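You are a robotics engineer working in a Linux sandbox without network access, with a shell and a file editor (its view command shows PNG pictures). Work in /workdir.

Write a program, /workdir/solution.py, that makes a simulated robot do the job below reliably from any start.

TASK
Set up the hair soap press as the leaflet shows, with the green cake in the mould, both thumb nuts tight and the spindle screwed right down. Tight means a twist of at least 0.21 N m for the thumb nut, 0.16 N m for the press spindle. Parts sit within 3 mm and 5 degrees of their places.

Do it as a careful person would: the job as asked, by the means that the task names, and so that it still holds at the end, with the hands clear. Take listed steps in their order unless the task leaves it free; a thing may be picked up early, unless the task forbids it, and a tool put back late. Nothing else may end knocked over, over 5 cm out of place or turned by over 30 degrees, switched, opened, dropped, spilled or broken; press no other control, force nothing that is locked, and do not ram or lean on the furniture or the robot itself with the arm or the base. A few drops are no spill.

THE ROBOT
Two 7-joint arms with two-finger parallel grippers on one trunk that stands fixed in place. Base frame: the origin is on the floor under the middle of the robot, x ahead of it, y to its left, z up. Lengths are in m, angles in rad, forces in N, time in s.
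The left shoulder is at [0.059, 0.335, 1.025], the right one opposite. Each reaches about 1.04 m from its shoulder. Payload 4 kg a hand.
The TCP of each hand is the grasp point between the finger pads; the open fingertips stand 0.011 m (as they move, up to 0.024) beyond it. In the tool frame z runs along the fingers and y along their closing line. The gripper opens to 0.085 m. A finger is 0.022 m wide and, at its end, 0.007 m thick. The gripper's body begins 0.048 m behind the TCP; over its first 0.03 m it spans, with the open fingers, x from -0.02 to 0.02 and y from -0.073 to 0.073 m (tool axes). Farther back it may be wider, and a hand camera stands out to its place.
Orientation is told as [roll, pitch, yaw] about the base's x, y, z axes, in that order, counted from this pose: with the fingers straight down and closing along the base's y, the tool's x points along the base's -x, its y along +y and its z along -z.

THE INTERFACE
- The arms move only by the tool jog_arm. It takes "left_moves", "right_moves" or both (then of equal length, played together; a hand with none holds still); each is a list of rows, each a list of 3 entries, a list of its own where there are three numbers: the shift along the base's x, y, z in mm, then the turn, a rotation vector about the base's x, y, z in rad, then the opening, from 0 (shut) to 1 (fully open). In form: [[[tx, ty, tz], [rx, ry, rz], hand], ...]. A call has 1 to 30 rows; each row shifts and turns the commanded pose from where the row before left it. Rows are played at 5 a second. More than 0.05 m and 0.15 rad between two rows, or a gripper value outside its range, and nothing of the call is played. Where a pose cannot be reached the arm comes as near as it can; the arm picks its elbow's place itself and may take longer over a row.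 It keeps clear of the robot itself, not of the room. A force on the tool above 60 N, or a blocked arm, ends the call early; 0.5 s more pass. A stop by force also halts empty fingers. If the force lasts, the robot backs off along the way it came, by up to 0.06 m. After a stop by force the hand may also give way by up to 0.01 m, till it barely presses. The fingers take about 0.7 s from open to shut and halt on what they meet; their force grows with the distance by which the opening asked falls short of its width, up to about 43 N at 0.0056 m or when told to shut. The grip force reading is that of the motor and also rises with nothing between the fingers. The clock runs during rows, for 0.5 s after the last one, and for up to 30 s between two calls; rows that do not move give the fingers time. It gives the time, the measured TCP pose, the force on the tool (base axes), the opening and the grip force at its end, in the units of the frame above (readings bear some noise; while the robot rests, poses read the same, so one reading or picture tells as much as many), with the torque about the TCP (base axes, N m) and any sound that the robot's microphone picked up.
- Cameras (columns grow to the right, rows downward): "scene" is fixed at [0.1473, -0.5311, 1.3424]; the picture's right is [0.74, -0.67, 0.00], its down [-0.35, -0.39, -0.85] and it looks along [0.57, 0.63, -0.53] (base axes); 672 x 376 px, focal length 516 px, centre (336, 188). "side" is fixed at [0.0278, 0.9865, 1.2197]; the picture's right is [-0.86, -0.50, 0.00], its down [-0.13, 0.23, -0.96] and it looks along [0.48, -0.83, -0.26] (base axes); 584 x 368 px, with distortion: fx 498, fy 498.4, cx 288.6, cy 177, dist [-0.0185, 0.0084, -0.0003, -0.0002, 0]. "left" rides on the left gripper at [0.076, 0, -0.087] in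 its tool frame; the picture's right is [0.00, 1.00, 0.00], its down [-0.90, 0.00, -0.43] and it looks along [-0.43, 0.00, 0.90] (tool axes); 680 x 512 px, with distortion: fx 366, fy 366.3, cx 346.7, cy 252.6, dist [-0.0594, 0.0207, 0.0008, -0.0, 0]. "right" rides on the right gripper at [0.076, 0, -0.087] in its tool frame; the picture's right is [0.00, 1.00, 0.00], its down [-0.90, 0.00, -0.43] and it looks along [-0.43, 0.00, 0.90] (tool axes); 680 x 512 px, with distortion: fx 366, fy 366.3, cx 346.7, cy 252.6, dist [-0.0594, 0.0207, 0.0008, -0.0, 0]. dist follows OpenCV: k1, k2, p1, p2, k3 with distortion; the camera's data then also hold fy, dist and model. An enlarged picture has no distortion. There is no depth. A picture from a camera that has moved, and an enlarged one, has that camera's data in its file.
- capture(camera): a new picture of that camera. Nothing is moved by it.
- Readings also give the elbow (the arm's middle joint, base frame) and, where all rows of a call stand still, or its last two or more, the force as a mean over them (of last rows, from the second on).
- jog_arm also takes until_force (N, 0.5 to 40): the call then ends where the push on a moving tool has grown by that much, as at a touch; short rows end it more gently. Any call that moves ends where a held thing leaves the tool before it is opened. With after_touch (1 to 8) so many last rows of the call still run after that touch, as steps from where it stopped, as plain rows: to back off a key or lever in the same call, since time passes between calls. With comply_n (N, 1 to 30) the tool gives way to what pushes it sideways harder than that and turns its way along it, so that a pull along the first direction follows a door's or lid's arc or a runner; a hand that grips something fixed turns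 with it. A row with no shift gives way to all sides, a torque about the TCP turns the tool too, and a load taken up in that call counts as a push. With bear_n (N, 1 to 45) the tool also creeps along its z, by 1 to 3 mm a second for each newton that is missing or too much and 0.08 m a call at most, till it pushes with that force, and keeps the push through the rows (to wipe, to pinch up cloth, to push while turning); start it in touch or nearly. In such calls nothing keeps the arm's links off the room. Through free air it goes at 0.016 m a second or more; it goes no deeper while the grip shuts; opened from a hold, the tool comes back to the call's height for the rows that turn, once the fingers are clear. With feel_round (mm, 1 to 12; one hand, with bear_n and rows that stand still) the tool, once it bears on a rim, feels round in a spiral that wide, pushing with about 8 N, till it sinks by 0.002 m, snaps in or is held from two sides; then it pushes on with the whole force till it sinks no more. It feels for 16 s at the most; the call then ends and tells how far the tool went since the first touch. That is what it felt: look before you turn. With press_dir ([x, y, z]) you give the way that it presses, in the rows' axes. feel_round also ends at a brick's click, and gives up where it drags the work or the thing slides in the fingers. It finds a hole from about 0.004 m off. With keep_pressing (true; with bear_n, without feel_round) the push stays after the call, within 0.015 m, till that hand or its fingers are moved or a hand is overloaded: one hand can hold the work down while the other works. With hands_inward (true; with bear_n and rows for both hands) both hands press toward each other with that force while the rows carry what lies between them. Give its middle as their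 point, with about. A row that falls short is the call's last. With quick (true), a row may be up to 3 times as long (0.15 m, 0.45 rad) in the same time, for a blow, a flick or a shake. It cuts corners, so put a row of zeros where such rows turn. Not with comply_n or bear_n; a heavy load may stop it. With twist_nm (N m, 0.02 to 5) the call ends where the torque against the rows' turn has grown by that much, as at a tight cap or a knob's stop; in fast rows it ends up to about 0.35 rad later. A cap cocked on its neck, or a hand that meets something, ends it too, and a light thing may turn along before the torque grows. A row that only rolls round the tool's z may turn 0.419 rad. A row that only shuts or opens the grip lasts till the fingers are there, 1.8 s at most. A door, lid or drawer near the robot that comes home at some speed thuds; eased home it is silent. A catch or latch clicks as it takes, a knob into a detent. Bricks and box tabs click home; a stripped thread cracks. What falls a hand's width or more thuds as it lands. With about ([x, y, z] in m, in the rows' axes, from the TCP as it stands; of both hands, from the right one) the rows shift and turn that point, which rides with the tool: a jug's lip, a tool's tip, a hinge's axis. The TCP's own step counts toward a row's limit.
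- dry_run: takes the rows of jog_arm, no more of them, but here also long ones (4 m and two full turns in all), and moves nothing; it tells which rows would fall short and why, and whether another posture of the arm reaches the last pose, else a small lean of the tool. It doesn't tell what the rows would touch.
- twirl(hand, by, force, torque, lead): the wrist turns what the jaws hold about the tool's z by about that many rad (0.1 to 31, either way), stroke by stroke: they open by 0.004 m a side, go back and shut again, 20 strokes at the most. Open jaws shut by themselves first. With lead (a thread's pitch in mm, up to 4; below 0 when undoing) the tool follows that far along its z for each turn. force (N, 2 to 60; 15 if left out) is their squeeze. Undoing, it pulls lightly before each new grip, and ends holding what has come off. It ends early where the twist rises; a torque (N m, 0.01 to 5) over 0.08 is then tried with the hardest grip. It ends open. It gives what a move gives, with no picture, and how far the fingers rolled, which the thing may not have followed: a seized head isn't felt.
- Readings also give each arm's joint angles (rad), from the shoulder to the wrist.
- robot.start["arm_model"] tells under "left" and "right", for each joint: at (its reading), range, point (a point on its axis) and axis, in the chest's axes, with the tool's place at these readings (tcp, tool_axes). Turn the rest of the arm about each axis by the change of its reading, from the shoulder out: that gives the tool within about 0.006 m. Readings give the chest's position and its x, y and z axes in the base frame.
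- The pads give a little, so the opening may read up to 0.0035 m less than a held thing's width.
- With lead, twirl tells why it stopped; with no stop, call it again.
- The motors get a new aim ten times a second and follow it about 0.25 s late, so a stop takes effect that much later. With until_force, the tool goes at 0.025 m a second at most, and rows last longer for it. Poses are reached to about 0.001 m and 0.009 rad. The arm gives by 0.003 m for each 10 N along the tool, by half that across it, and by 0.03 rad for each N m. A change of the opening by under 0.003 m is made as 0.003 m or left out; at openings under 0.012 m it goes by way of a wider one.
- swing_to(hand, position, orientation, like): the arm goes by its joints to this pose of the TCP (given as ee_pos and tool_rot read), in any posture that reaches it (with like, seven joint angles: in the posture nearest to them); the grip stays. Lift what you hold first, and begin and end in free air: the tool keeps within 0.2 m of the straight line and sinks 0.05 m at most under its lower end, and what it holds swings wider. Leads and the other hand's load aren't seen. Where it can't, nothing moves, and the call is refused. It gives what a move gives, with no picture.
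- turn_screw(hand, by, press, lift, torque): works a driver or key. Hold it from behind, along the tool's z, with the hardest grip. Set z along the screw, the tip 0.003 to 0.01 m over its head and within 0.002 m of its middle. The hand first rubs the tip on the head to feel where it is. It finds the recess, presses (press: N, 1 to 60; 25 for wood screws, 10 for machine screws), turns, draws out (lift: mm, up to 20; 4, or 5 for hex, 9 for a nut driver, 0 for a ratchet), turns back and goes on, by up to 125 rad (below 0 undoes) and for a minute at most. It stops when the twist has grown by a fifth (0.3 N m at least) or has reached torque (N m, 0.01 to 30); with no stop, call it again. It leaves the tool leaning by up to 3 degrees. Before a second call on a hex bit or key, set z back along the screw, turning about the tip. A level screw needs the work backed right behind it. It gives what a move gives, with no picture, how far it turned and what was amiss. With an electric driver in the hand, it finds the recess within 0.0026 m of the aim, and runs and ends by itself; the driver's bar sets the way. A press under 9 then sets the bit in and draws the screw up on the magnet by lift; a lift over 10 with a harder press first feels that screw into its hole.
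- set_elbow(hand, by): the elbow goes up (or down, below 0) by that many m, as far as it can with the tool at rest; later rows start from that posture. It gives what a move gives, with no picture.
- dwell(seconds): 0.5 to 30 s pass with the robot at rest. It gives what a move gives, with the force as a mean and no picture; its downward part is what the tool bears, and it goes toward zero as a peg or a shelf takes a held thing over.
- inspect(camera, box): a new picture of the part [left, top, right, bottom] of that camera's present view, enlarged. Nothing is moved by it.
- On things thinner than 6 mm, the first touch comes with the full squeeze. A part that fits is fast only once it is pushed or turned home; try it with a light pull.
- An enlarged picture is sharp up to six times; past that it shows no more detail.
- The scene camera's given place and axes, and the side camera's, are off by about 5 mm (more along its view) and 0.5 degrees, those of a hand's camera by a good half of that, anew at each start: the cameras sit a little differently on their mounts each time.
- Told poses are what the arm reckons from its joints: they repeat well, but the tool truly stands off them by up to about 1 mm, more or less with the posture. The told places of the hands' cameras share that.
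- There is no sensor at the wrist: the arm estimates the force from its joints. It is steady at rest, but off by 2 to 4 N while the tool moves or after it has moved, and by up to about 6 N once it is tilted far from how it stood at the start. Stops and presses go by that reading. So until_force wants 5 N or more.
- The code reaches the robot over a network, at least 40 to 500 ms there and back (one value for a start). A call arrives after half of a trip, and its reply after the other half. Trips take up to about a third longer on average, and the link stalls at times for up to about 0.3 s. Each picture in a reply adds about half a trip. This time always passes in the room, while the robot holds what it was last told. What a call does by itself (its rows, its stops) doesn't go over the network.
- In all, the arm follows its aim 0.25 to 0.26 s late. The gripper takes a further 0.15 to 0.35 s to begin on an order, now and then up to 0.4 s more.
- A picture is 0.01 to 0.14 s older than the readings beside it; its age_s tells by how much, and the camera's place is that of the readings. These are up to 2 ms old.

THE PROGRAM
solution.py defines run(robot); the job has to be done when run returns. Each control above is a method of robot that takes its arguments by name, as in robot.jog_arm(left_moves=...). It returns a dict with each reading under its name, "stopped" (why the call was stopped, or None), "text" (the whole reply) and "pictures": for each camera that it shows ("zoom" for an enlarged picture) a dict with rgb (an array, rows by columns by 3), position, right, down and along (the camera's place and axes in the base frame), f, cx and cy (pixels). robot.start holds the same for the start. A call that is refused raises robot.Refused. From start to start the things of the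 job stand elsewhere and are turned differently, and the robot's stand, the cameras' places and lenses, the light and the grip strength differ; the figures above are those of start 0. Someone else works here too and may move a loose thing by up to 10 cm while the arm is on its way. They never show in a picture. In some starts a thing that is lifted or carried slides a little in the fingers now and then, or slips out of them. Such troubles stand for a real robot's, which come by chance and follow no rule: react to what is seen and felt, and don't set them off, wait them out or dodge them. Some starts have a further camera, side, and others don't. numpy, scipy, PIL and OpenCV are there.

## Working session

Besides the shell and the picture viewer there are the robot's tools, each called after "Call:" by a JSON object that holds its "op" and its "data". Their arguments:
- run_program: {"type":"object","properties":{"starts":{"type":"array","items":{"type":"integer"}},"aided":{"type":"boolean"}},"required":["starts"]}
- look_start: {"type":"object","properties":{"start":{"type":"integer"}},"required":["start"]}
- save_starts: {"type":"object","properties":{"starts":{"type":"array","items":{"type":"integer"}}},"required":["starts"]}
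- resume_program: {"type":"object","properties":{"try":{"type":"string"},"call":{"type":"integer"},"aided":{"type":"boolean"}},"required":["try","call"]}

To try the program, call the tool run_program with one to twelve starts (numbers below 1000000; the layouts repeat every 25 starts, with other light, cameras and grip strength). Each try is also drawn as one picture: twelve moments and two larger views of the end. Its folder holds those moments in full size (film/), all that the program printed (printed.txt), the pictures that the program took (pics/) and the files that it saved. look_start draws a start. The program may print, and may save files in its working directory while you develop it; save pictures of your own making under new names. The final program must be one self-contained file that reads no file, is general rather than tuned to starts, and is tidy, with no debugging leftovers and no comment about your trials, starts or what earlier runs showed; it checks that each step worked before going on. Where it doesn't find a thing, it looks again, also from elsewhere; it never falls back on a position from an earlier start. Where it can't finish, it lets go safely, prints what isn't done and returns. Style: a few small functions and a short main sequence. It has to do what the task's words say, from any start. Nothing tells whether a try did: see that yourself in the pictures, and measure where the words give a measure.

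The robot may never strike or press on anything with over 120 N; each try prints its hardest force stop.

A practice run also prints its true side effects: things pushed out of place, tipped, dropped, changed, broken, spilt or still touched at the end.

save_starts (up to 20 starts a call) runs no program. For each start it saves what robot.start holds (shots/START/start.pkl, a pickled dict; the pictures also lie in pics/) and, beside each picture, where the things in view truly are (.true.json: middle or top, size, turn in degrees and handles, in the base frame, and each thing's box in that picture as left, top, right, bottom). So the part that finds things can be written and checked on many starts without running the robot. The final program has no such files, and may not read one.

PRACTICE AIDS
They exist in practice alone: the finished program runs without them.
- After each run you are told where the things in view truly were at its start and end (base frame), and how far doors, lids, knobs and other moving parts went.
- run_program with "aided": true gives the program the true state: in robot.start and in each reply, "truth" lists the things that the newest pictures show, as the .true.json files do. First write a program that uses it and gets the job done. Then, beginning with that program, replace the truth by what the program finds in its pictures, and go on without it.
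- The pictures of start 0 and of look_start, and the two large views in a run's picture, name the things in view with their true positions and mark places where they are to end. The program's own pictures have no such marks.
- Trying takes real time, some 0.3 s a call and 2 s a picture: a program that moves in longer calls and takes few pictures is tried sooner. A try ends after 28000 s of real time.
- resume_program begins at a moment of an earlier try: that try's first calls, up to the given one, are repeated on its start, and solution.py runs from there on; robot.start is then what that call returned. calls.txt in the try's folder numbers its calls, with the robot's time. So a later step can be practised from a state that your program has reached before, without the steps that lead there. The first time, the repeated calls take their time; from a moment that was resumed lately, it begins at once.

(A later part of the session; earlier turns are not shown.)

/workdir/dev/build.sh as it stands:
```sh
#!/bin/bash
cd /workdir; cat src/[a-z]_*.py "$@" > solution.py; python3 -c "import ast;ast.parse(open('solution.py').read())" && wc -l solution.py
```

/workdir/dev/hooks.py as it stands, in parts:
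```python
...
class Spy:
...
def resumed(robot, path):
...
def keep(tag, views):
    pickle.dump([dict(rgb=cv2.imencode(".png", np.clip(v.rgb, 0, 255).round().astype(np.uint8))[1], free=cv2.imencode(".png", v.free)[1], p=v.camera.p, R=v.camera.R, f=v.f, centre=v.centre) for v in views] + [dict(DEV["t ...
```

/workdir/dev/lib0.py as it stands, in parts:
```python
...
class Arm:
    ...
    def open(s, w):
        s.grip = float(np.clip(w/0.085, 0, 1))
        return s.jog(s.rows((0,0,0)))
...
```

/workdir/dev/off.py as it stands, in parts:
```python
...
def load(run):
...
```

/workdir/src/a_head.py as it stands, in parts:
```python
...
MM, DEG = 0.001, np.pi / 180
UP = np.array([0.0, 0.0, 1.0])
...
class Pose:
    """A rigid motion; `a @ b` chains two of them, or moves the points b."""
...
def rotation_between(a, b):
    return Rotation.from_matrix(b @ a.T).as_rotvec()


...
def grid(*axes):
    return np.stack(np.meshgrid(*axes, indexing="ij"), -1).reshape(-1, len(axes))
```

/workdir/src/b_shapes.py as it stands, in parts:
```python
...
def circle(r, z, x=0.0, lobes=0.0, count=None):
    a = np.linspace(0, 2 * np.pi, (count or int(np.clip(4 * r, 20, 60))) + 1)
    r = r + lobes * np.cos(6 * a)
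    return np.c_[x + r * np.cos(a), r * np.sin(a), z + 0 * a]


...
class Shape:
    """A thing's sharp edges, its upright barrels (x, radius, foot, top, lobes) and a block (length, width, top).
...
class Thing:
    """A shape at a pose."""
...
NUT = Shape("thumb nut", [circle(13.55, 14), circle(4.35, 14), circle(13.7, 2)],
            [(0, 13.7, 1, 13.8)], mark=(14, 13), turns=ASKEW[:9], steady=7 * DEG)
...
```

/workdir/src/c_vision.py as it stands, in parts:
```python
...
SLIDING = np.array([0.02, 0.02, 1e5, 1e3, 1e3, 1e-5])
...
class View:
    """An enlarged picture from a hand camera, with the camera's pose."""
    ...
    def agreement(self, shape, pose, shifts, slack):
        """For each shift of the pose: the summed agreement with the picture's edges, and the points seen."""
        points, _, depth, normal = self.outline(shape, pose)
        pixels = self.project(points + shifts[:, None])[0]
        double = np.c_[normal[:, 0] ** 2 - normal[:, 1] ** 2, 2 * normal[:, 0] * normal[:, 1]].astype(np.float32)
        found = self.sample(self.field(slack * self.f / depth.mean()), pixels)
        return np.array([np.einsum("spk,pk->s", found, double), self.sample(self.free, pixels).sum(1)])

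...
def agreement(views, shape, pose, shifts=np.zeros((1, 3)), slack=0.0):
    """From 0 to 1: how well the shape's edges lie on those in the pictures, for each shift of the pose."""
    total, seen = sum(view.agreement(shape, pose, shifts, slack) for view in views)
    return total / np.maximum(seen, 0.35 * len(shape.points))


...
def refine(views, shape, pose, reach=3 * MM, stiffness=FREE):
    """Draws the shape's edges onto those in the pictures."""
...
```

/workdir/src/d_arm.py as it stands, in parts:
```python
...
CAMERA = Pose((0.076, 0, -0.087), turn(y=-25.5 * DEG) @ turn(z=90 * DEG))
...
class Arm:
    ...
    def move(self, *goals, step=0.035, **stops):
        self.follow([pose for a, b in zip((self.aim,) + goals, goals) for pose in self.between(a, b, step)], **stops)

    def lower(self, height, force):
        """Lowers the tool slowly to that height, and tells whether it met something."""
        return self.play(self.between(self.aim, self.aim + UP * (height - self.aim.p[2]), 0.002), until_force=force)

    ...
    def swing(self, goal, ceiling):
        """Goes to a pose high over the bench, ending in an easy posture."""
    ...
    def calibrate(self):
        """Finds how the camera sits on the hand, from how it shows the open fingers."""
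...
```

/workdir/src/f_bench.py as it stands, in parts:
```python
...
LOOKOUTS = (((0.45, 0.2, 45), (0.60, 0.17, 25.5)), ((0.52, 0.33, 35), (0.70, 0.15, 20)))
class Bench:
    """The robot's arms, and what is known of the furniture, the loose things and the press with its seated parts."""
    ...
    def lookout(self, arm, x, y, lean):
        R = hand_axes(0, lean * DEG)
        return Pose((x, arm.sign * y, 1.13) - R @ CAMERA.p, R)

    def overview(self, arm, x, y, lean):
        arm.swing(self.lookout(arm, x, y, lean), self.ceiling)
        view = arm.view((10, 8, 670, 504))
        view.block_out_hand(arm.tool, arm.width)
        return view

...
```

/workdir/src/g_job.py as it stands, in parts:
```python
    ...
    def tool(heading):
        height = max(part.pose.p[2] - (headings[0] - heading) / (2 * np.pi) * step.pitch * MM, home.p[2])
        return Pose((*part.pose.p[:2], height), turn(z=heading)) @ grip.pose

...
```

Call:
{"op": "resume_program", "data": {"try": "022_start8", "call": 204, "aided": true}}

```text
start 8: the program ran to its end; ended at 538 s after 69 calls; force stops 0; side effects: pr nut0 is still touched; picture: runs/023_start8/film.png
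truly, at the start (base frame, m): press base middle [0.718, -0.065, 0.808], turned -175.0 degrees; flower die middle [0.648, 0.08, 0.763], turned -42.0 degrees; mould ring middle [0.79, 0.064, 0.776], turned -105.0 degrees; soap cake middle [0.616, 0.192, 0.761], turned -102.0 degrees; press piston middle [0.76, 0.162, 0.77], turned -31.0 degrees; press bridge middle [0.565, -0.089, 0.761], turned -88.0 degrees; thumb nut middle [0.556, -0.228, 0.761], turned -154.0 degrees; thumb nut middle [0.581, -0.317, 0.761], turned 82.0 degrees; press spindle middle [0.727, -0.257, 0.788], turned -92.0 degrees
truly, at the end (base frame, m): press base middle [0.72, -0.064, 0.808], turned -175.0 degrees; flower die middle [0.72, -0.064, 0.772], turned -56.0 degrees; mould ring middle [0.72, -0.064, 0.793], turned -124.0 degrees; press piston middle [0.72, -0.064, 0.819], turned -48.0 degrees; press bridge middle [0.719, -0.064, 0.846], turned -175.0 degrees; thumb nut middle [0.789, -0.058, 0.876], turned -142.0 degrees; thumb nut middle [0.581, -0.317, 0.761], turned 82.0 degrees; press spindle middle [0.727, -0.257, 0.788], turned -92.0 degrees; work board middle [0.776, -0.078, 0.749], turned -92.0 degrees; leaflet middle [0.94, -0.083, 0.887], turned -92.0 degrees; parts stand middle [0.727, -0.257, 0.766], turned -92.0 degrees; hair oil carton middle [0.758, -0.385, 0.756], turned -94.0 degrees; shampoo bar middle [0.638, -0.39, 0.755], turned -94.0 degrees
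truly, parts that move: green mailer left inner wall turns from 90 (shut) to 0 (open) degrees: 0 at the start, 0 to 0 on the way, 0 at the end; green mailer left front ear turns from 90 (shut) to 0 (open) degrees: -0 at the start, -0 to -0 on the way, -0 at the end
3.92  7.07] w 0.0276
(2.5, 0) hover [ 2.34 -0.42  6.67] touch True [ 1.64  0.68 -1.23] f [-2.5  1.5 -0.5] later [ 1.64  0.68 -1.23] lift stopped False [ 2.54 -0.02  7.67] w 0.0276
(-2.5, 0) hover [-2.36 -0.62  8.17] touch True [-1.86 -0.32  0.57] f [-0.5  1.2  2.6] later [-1.66 -0.52  0.57] lift stopped False [-2.16 -0.92  6.97] w 0.0276
(0, 2.5) hover [0.14 2.38 7.57] touch True [ 1.64  0.78 -1.03] f [ 2.4 -0.2  0.2] later [ 1.64  0.78 -1.03] lift stopped False [0.14 1.68 8.27] w 0.0276
(0, -2.5) hover [-1.66 -1.02  8.07] touch True [-1.66 -0.62  0.67] f [ 1.  -0.4  2. ] later [-1.46 -0.82  0.67] lift stopped False [-1.56 -1.52  6.47] w 0.0276
(1.7, 0) hover [ 1.94 -1.12  6.57] touch True [ 1.64  0.88 -0.83] f [-1.   2.3  0.3] later [ 1.64  0.88 -0.83] lift stopped True [ 1.44  1.08 -1.33] w 0.0276
(-1.7, 0) hover [-1.16 -1.92  7.17] touch True [-1.06 -1.62  0.07] f [-0.7 -2.1  1.7] later [-1.06 -1.52  0.17] lift stopped False [-0.96 -2.02  6.37] w 0.0276
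(0, 1.7) hover [-0.86  1.18  5.87] touch False [-0.26  1.28  0.27] f [0.5 1.  5.2] later [-0.26  1.28  0.27] lift stopped False [-0.76  1.58  7.27] w 0.0276
(0, -1.7) hover [-0.26 -1.32  7.27] touch True [ 1.04 -1.52 -1.33] f [-0.7  0.1  0.5] later [ 1.04 -1.52 -1.33] lift stopped False [-0.26 -1.22  7.17] w 0.0276
(1, 0) hover [ 0.64 -0.42  6.67] touch False [ 0.64 -1.42 -1.23] f [ 1.3 -0.3  2.4] later [ 0.64 -1.42 -1.23] lift stopped False [-0.66 -0.22  7.57] w 0.0276
(-1, 0) hover [-2.06 -0.02  7.67] touch True [-2.26 -0.12  0.17] f [0.  0.5 3.1] later [-2.16 -0.22  0.17] lift stopped False [-1.56  0.08  7.67] w 0.0276
(0, 1) hover [0.64 0.88 6.57] touch True [ 1.74 -1.22 -1.13] f [-0.2  0.6  2.3] later [ 1.64 -1.12 -1.13] lift stopped True [ 2.04 -1.22 -1.33] w 0.0276
(0, -1) hover [-1.96  1.28  7.77] touch True [-1.86  1.38 -0.03] f [-1.1 -0.2  2.3] later [-1.66  1.28 -0.03] lift stopped False [-1.96  1.78  6.07] w 0.0276
(0, 0) hover [ 0.04 -0.12  6.67] touch True [ 0.84  0.88 -1.43] f [-1.   1.2  1.1] later [ 0.74  0.88 -1.43] lift stopped False [-0.06  0.38  6.97] w 0.0276
[{'name': 'press base', 'centre': [0.72, -0.064, 0.808], 'size': [0.184, 0.11, 0.108], 'yaw': -175.0, 'tilt': 0, 'foot_top_z': [0.754, 0.862]}] [{'name': 'thumb nut', 'centre': [0.789, -0.058, 0.876], 'size': [0.028, 0.028, 0.014], 'yaw': -142.0, 'tilt': 0, 'foot_top_z': [0.869, 0.883]}, {'name': 'thumb nut', 'centre': [0.581, -0.317, 0.761], 'size': [0.028, 0.028, 0.014], 'yaw': 82.0, 'tilt': 0, 'foot_top_z': [0.754, 0.768]}]
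```

```bash
cd /workdir && cat runs/023_start8/printed.txt; tail -30 runs/023_start8/calls.txt | cut -c1-330; ls runs/023_start8
```

```text
nut underside at put rel. base 107.36944667870706
(3.5, 0) hover [3.44 0.18 7.17] touch False [ 3.34 -0.02  0.27] f [-1.4 -0.1  5. ] later [3.34 0.08 0.27] lift stopped False [4.04 0.38 7.47] w 0.0276
(-3.5, 0) hover [-3.46 -0.22  7.07] touch True [-3.16  0.28  0.27] f [-1.2  0.2  2.3] later [-2.86 -0.02  0.27] lift stopped False [-3.26 -0.32  6.37] w 0.0276
(0, 3.5) hover [-0.16  2.98  6.97] touch False [-0.46  2.98 -0.23] f [-0.6  1.1  3.8] later [-0.36  2.98 -0.23] lift stopped False [-0.76  2.98  6.47] w 0.0276
(0, -3.5) hover [-0.26 -4.02  6.97] touch True [ 0.14 -3.62  0.37] f [-0.2 -0.8  1.5] later [ 0.14 -3.62  0.37] lift stopped False [ 0.14 -3.92  7.07] w 0.0276
(2.5, 0) hover [ 2.34 -0.42  6.67] touch True [ 1.64  0.68 -1.23] f [-2.5  1.5 -0.5] later [ 1.64  0.68 -1.23] lift stopped False [ 2.54 -0.02  7.67] w 0.0276
(-2.5, 0) hover [-2.36 -0.62  8.17] touch True [-1.86 -0.32  0.57] f [-0.5  1.2  2.6] later [-1.66 -0.52  0.57] lift stopped False [-2.16 -0.92  6.97] w 0.0276
(0, 2.5) hover [0.14 2.38 7.57] touch True [ 1.64  0.78 -1.03] f [ 2.4 -0.2  0.2] later [ 1.64  0.78 -1.03] lift stopped False [0.14 1.68 8.27] w 0.0276
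(0, -2.5) hover [-1.66 -1.02  8.07] touch True [-1.66 -0.62  0.67] f [ 1.  -0.4  2. ] later [-1.46 -0.82  0.67] lift stopped False [-1.56 -1.52  6.47] w 0.0276
(1.7, 0) hover [ 1.94 -1.12  6.57] touch True [ 1.64  0.88 -0.83] f [-1.   2.3  0.3] later [ 1.64  0.88 -0.83] lift stopped True [ 1.44  1.08 -1.33] w 0.0276
(-1.7, 0) hover [-1.16 -1.92  7.17] touch True [-1.06 -1.62  0.07] f [-0.7 -2.1  1.7] later [-1.06 -1.52  0.17] lift stopped False [-0.96 -2.02  6.37] w 0.0276
(0, 1.7) hover [-0.86  1.18  5.87] touch False [-0.26  1.28  0.27] f [0.5 1.  5.2] later [-0.26  1.28  0.27] lift stopped False [-0.76  1.58  7.27] w 0.0276
(0, -1.7) hover [-0.26 -1.32  7.27] touch True [ 1.04 -1.52 -1.33] f [-0.7  0.1  0.5] later [ 1.04 -1.52 -1.33] lift stopped False [-0.26 -1.22  7.17] w 0.0276
(1, 0) hover [ 0.64 -0.42  6.67] touch False [ 0.64 -1.42 -1.23] f [ 1.3 -0.3  2.4] later [ 0.64 -1.42 -1.23] lift stopped False [-0.66 -0.22  7.57] w 0.0276
(-1, 0) hover [-2.06 -0.02  7.67] touch True [-2.26 -0.12  0.17] f [0.  0.5 3.1] later [-2.16 -0.22  0.17] lift stopped False [-1.56  0.08  7.67] w 0.0276
(0, 1) hover [0.64 0.88 6.57] touch True [ 1.74 -1.22 -1.13] f [-0.2  0.6  2.3] later [ 1.64 -1.12 -1.13] lift stopped True [ 2.04 -1.22 -1.33] w 0.0276
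(0, -1) hover [-1.96  1.28  7.77] touch True [-1.86  1.38 -0.03] f [-1.1 -0.2  2.3] later [-1.66  1.28 -0.03] lift stopped False [-1.96  1.78  6.07] w 0.0276
(0, 0) hover [ 0.04 -0.12  6.67] touch True [ 0.84  0.88 -1.43] f [-1.   1.2  1.1] later [ 0.74  0.88 -1.43] lift stopped False [-0.06  0.38  6.97] w 0.0276
[{'name': 'press base', 'centre': [0.72, -0.064, 0.808], 'size': [0.184, 0.11, 0.108], 'yaw': -175.0, 'tilt': 0, 'foot_top_z': [0.754, 0.862]}] [{'name': 'thumb nut', 'centre': [0.789, -0.058, 0.876], 'size': [0.028, 0.028, 0.014], 'yaw': -142.0, 'tilt': 0, 'foot_top_z': [0.869, 0.883]}, {'name': 'thumb nut', 'centre': [0.581, -0.317, 0.761], 'size': [0.028, 0.028, 0.014], 'yaw': 82.0, 'tilt': 0, 'foot_top_z': [0.754, 0.768]}]
244 492.4 s jog_arm
245 493.6 s jog_arm
246 495.6 s jog_arm
247 496.9 s dwell
248 498.8 s jog_arm
249 499.9 s jog_arm
250 502.0 s jog_arm
251 503.2 s dwell
252 505.0 s jog_arm
253 506.2 s jog_arm
254 508.2 s jog_arm
255 509.4 s dwell
256 511.4 s jog_arm
257 512.5 s jog_arm
258 514.6 s jog_arm
259 515.8 s dwell
260 517.4 s jog_arm
261 518.6 s jog_arm
262 520.7 s jog_arm
263 522.0 s dwell
264 523.7 s jog_arm
265 525.6 s jog_arm
266 527.9 s jog_arm
267 529.2 s dwell
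268 531.5 s jog_arm
269 532.6 s jog_arm
270 534.7 s jog_arm
271 536.0 s dwell
272 537.7 s jog_arm
273 538.0 s inspect
calls.txt
film
film.png
pics
printed.txt
solution.py
```

```bash
cd /workdir && cat > dev/x7.py <<'E'
def run(robot):
    """consistency of the stud's place from several near poses, then a probe"""
    bench, robot = resumed(robot, "/workdir/runs/022_start8/state6.pkl")
    arm = bench.arms[1]; d = pickle.load(open("/workdir/runs/022_start8/nut.pkl", "rb"))
    put = Pose(*d["put"]); arm.load = Thing(NUT, Pose(*d["load"])); arm.aim = Pose(*d["aim"]); tip = d["tip"]
    STUD = Shape("stud x", [circle(3, 0)])
    def near(off):
        arm.move(put + np.array(off) * MM)
        x, y, z = (arm.tool @ arm.camera).inv @ tip
        c = np.array([345, 253]) + 360 * np.array([x, y]) / z
        pic = robot.inspect(camera="right", box=[int(k) for k in (c[0] - 60, c[1] - 45, c[0] + 60, c[1] + 45)])["pictures"]["zoom"]
        v = View(pic, arm.tool @ arm.camera)
        told = Pose(pic["position"], Rotation.from_matrix(np.column_stack([pic[k] for k in ("right", "down", "along")])).as_matrix())
        sc = agreement([v], STUD, Pose(tip), grid(np.arange(-3, 3.1, .3), np.arange(-3, 3.1, .3), [0]) * MM, 0.2 * MM)
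        g = Pose(tip + grid(np.arange(-3, 3.1, .3), np.arange(-3, 3.1, .3), [0])[sc.argmax()] * MM)
        q = refine([v], STUD, g, 0.6 * MM, SLIDING); s = agreement([v], STUD, q)[0]
        v.camera = told @ CAMERA.inv @ arm.camera; q2 = v.camera @ (arm.tool @ arm.camera).inv @ q.p
        print(off, "score %.2f" % s, "stud", (q.p - tip) / MM, "by told", (q2 - tip) / MM, "tool err", (arm.tool.p - put.p) / MM - off, rotation_between(put.R, arm.tool.R) / DEG)
    for off in [(-34, 0, 8), (-34, 0, 25), (-60, 0, 25), (-34, 0, 25), (-15, 0, 25), (-34, 0, 25), (-34, 30, 25), (-34, 0, 25), (-34, -30, 25), (-34, 0, 25), (-34, 0, 60), (-34, 0, 25), (-20, 0, 8), (-12, 0, 8), (-5, 0, 25), (0, 0, 40)]:
        near(off)
    for off in [(0, 0), (0, 0)]:
        o = np.r_[off, 0] * MM
        arm.move(put + o + UP * 0.007)
        h = arm.tool.p - put.p; f0 = arm.force
        t = arm.lower(put.p[2] - 0.004, 6)
        a = arm.tool.p - put.p; f = arm.force - f0
        up = arm.lower(put.p[2] + 0.007, 15)
        print(off, "hover", h / MM, "touch", t, a / MM, "f", f, "lift stopped", up, (arm.tool.p - put.p) / MM, "w", arm.width)
        near((-34, 0, 8)); near((-34, 0, 25))
E
dev/build.sh dev/hooks.py dev/x7.py
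```

```text
1128 solution.py
```

Call:
{"op": "resume_program", "data": {"try": "022_start8", "call": 204}}

```text
start 8: the program ran to its end; ended at 475 s after 46 calls; force stops 0; side effects: pr nut0 is still touched; picture: runs/024_start8/film.png
truly, at the start (base frame, m): press base middle [0.718, -0.065, 0.808], turned -175.0 degrees; flower die middle [0.648, 0.08, 0.763], turned -42.0 degrees; mould ring middle [0.79, 0.064, 0.776], turned -105.0 degrees; soap cake middle [0.616, 0.192, 0.761], turned -102.0 degrees; press piston middle [0.76, 0.162, 0.77], turned -31.0 degrees; press bridge middle [0.565, -0.089, 0.761], turned -88.0 degrees; thumb nut middle [0.556, -0.228, 0.761], turned -154.0 degrees; thumb nut middle [0.581, -0.317, 0.761], turned 82.0 degrees; press spindle middle [0.727, -0.257, 0.788], turned -92.0 degrees
truly, at the end (base frame, m): press base middle [0.718, -0.065, 0.808], turned -175.0 degrees; flower die middle [0.719, -0.065, 0.772], turned -56.0 degrees; mould ring middle [0.719, -0.066, 0.793], turned -124.0 degrees; press piston middle [0.72, -0.066, 0.819], turned -49.0 degrees; press bridge middle [0.718, -0.065, 0.846], turned -175.0 degrees; thumb nut middle [0.753, -0.059, 0.893], turned -145.0 degrees; thumb nut middle [0.581, -0.317, 0.761], turned 82.0 degrees; press spindle middle [0.727, -0.257, 0.788], turned -92.0 degrees; work board middle [0.777, -0.078, 0.749], turned -92.0 degrees; leaflet middle [0.94, -0.083, 0.887], turned -92.0 degrees; parts stand middle [0.727, -0.257, 0.766], turned -92.0 degrees; hair oil carton middle [0.758, -0.385, 0.756], turned -94.0 degrees; shampoo bar middle [0.638, -0.39, 0.755], turned -94.0 degrees
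(-60, 0, 25) score 0.87 stud [ 0.41 -0.22  0.  ] by told [ 1.26 -0.91 -0.71] tool err [ 0.04 -0.42 -0.23] [-0.09 -0.05 -0.05]
(-34, 0, 25) score 0.92 stud [ 0.34 -0.07  0.  ] by told [ 1.21 -0.91  0.15] tool err [-0.36  0.18 -0.53] [ 0.   -0.01 -0.11]
(-15, 0, 25) score 0.76 stud [0.51 0.05 0.  ] by told [ 1.18 -0.74 -0.03] tool err [-0.36 -0.02 -0.03] [ 0.   -0.01 -0.  ]
(-34, 0, 25) score 0.92 stud [0.4 0.4 0. ] by told [ 1.35 -1.08 -0.33] tool err [ 0.24  0.08 -0.33] [-0.09  0.2  -0.11]
(-34, 30, 25) score 0.93 stud [ 0.53 -0.05  0.  ] by told [ 1.08 -1.11 -0.14] tool err [ 0.14 -0.72  0.17] [-0.09  0.2  -0.  ]
(-34, 0, 25) score 0.92 stud [ 0.62 -0.65  0.  ] by told [ 0.99 -0.65 -0.34] tool err [0.24 0.28 0.27] [-0.09  0.2  -0.11]
(-34, -30, 25) score 0.92 stud [ 0.68 -0.82  0.  ] by told [ 1.26 -0.44 -0.24] tool err [-0.06 -0.52  0.87] [-0.09 -0.05  0.13]
(-34, 0, 25) score 0.92 stud [0.24 0.02 0.  ] by told [ 1.29 -0.91 -0.17] tool err [-0.26 -0.12  0.07] [ 0.   -0.01  0.29]
(-34, 0, 60) score 0.92 stud [ 0.76 -0.04  0.  ] by told [ 1.39 -1.07 -0.28] tool err [ 0.14 -0.22 -0.23] [ 0.19 -0.17 -0.18]
(-34, 0, 25) score 0.92 stud [ 0.27 -0.09  0.  ] by told [ 1.34 -0.8  -0.24] tool err [0.04 0.18 0.57] [ 0.05 -0.11 -0.23]
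(-20, 0, 8) score 0.91 stud [ 0.48 -0.13  0.  ] by told [ 1.02 -0.89 -0.38] tool err [ 0.34 -0.12 -0.03] [ 0.05 -0.11 -0.23]
(-12, 0, 8) score 0.33 stud [ 2.15  1.32 -0.  ] by told [ 2.9   0.47 -0.28] tool err [ 0.14  0.28 -0.03] [ 0.03 -0.06  0.29]
(-5, 0, 25) score 0.18 stud [ 2.23 -3.27  0.  ] by told [ 3.   -4.65 -0.61] tool err [-0.06  0.58  0.07] [ 0.03 -0.06  0.29]
(0, 0, 40) score 0.09 stud [-1.46 -3.19  0.  ] by told [-0.98 -3.79 -0.12] tool err [ 0.04  0.18 -0.43] [ 0.15 -0.07 -0.18]
(0, 0) hover [-0.26 -0.02  7.37] touch False [ 0.44 -0.02 -1.23] f [-1.6 -1.2  3.3] lift stopped False [-0.16 -0.32  6.77] w 0.0276
(-34, 0, 8) score 0.91 stud [0.23 0.07 0.  ] by told [ 1.14 -0.99 -0.56] tool err [-0.16 -0.02 -0.33] [-0.07  0.15 -0.  ]
(-34, 0, 25) score 0.92 stud [ 0.54 -0.22  0.  ] by told [ 1.24 -0.95 -0.17] tool err [ 0.34 -0.42 -0.33] [-0.07  0.15 -0.11]
(0, 0) hover [-0.36  0.28  7.07] touch True [ 0.44 -0.12 -1.03] f [0.  0.3 1.1] lift stopped False [ 0.24 -0.42  5.57] w 0.0276
(-34, 0, 8) score 0.91 stud [ 0.31 -0.15  0.  ] by told [ 1.31 -0.76 -0.24] tool err [-0.96 -0.12 -1.03] [-0.04 -0.15  0.47]
(-34, 0, 25) score 0.91 stud [0.64 0.01 0.  ] by told [ 1.05 -1.03 -0.24] tool err [-0.66  0.08 -1.33] [-0.04 -0.15 -0.16]
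```

```bash
cd /workdir
cat > dev/x8.py <<'E'
def run(robot):
    robot = Spy(robot); bench = Bench(robot)
    for arm in bench.arms:
        arm.swing(bench.lookout(arm, *LOOKOUTS[0][0]), bench.ceiling)
        arm.calibrate()
    for L in LOOKOUTS:
        keep("survey", [bench.overview(arm, *lookout) for lookout in L for arm in bench.arms])
E
dev/build.sh dev/hooks.py dev/x8.py
```

```text
1106 solution.py
```

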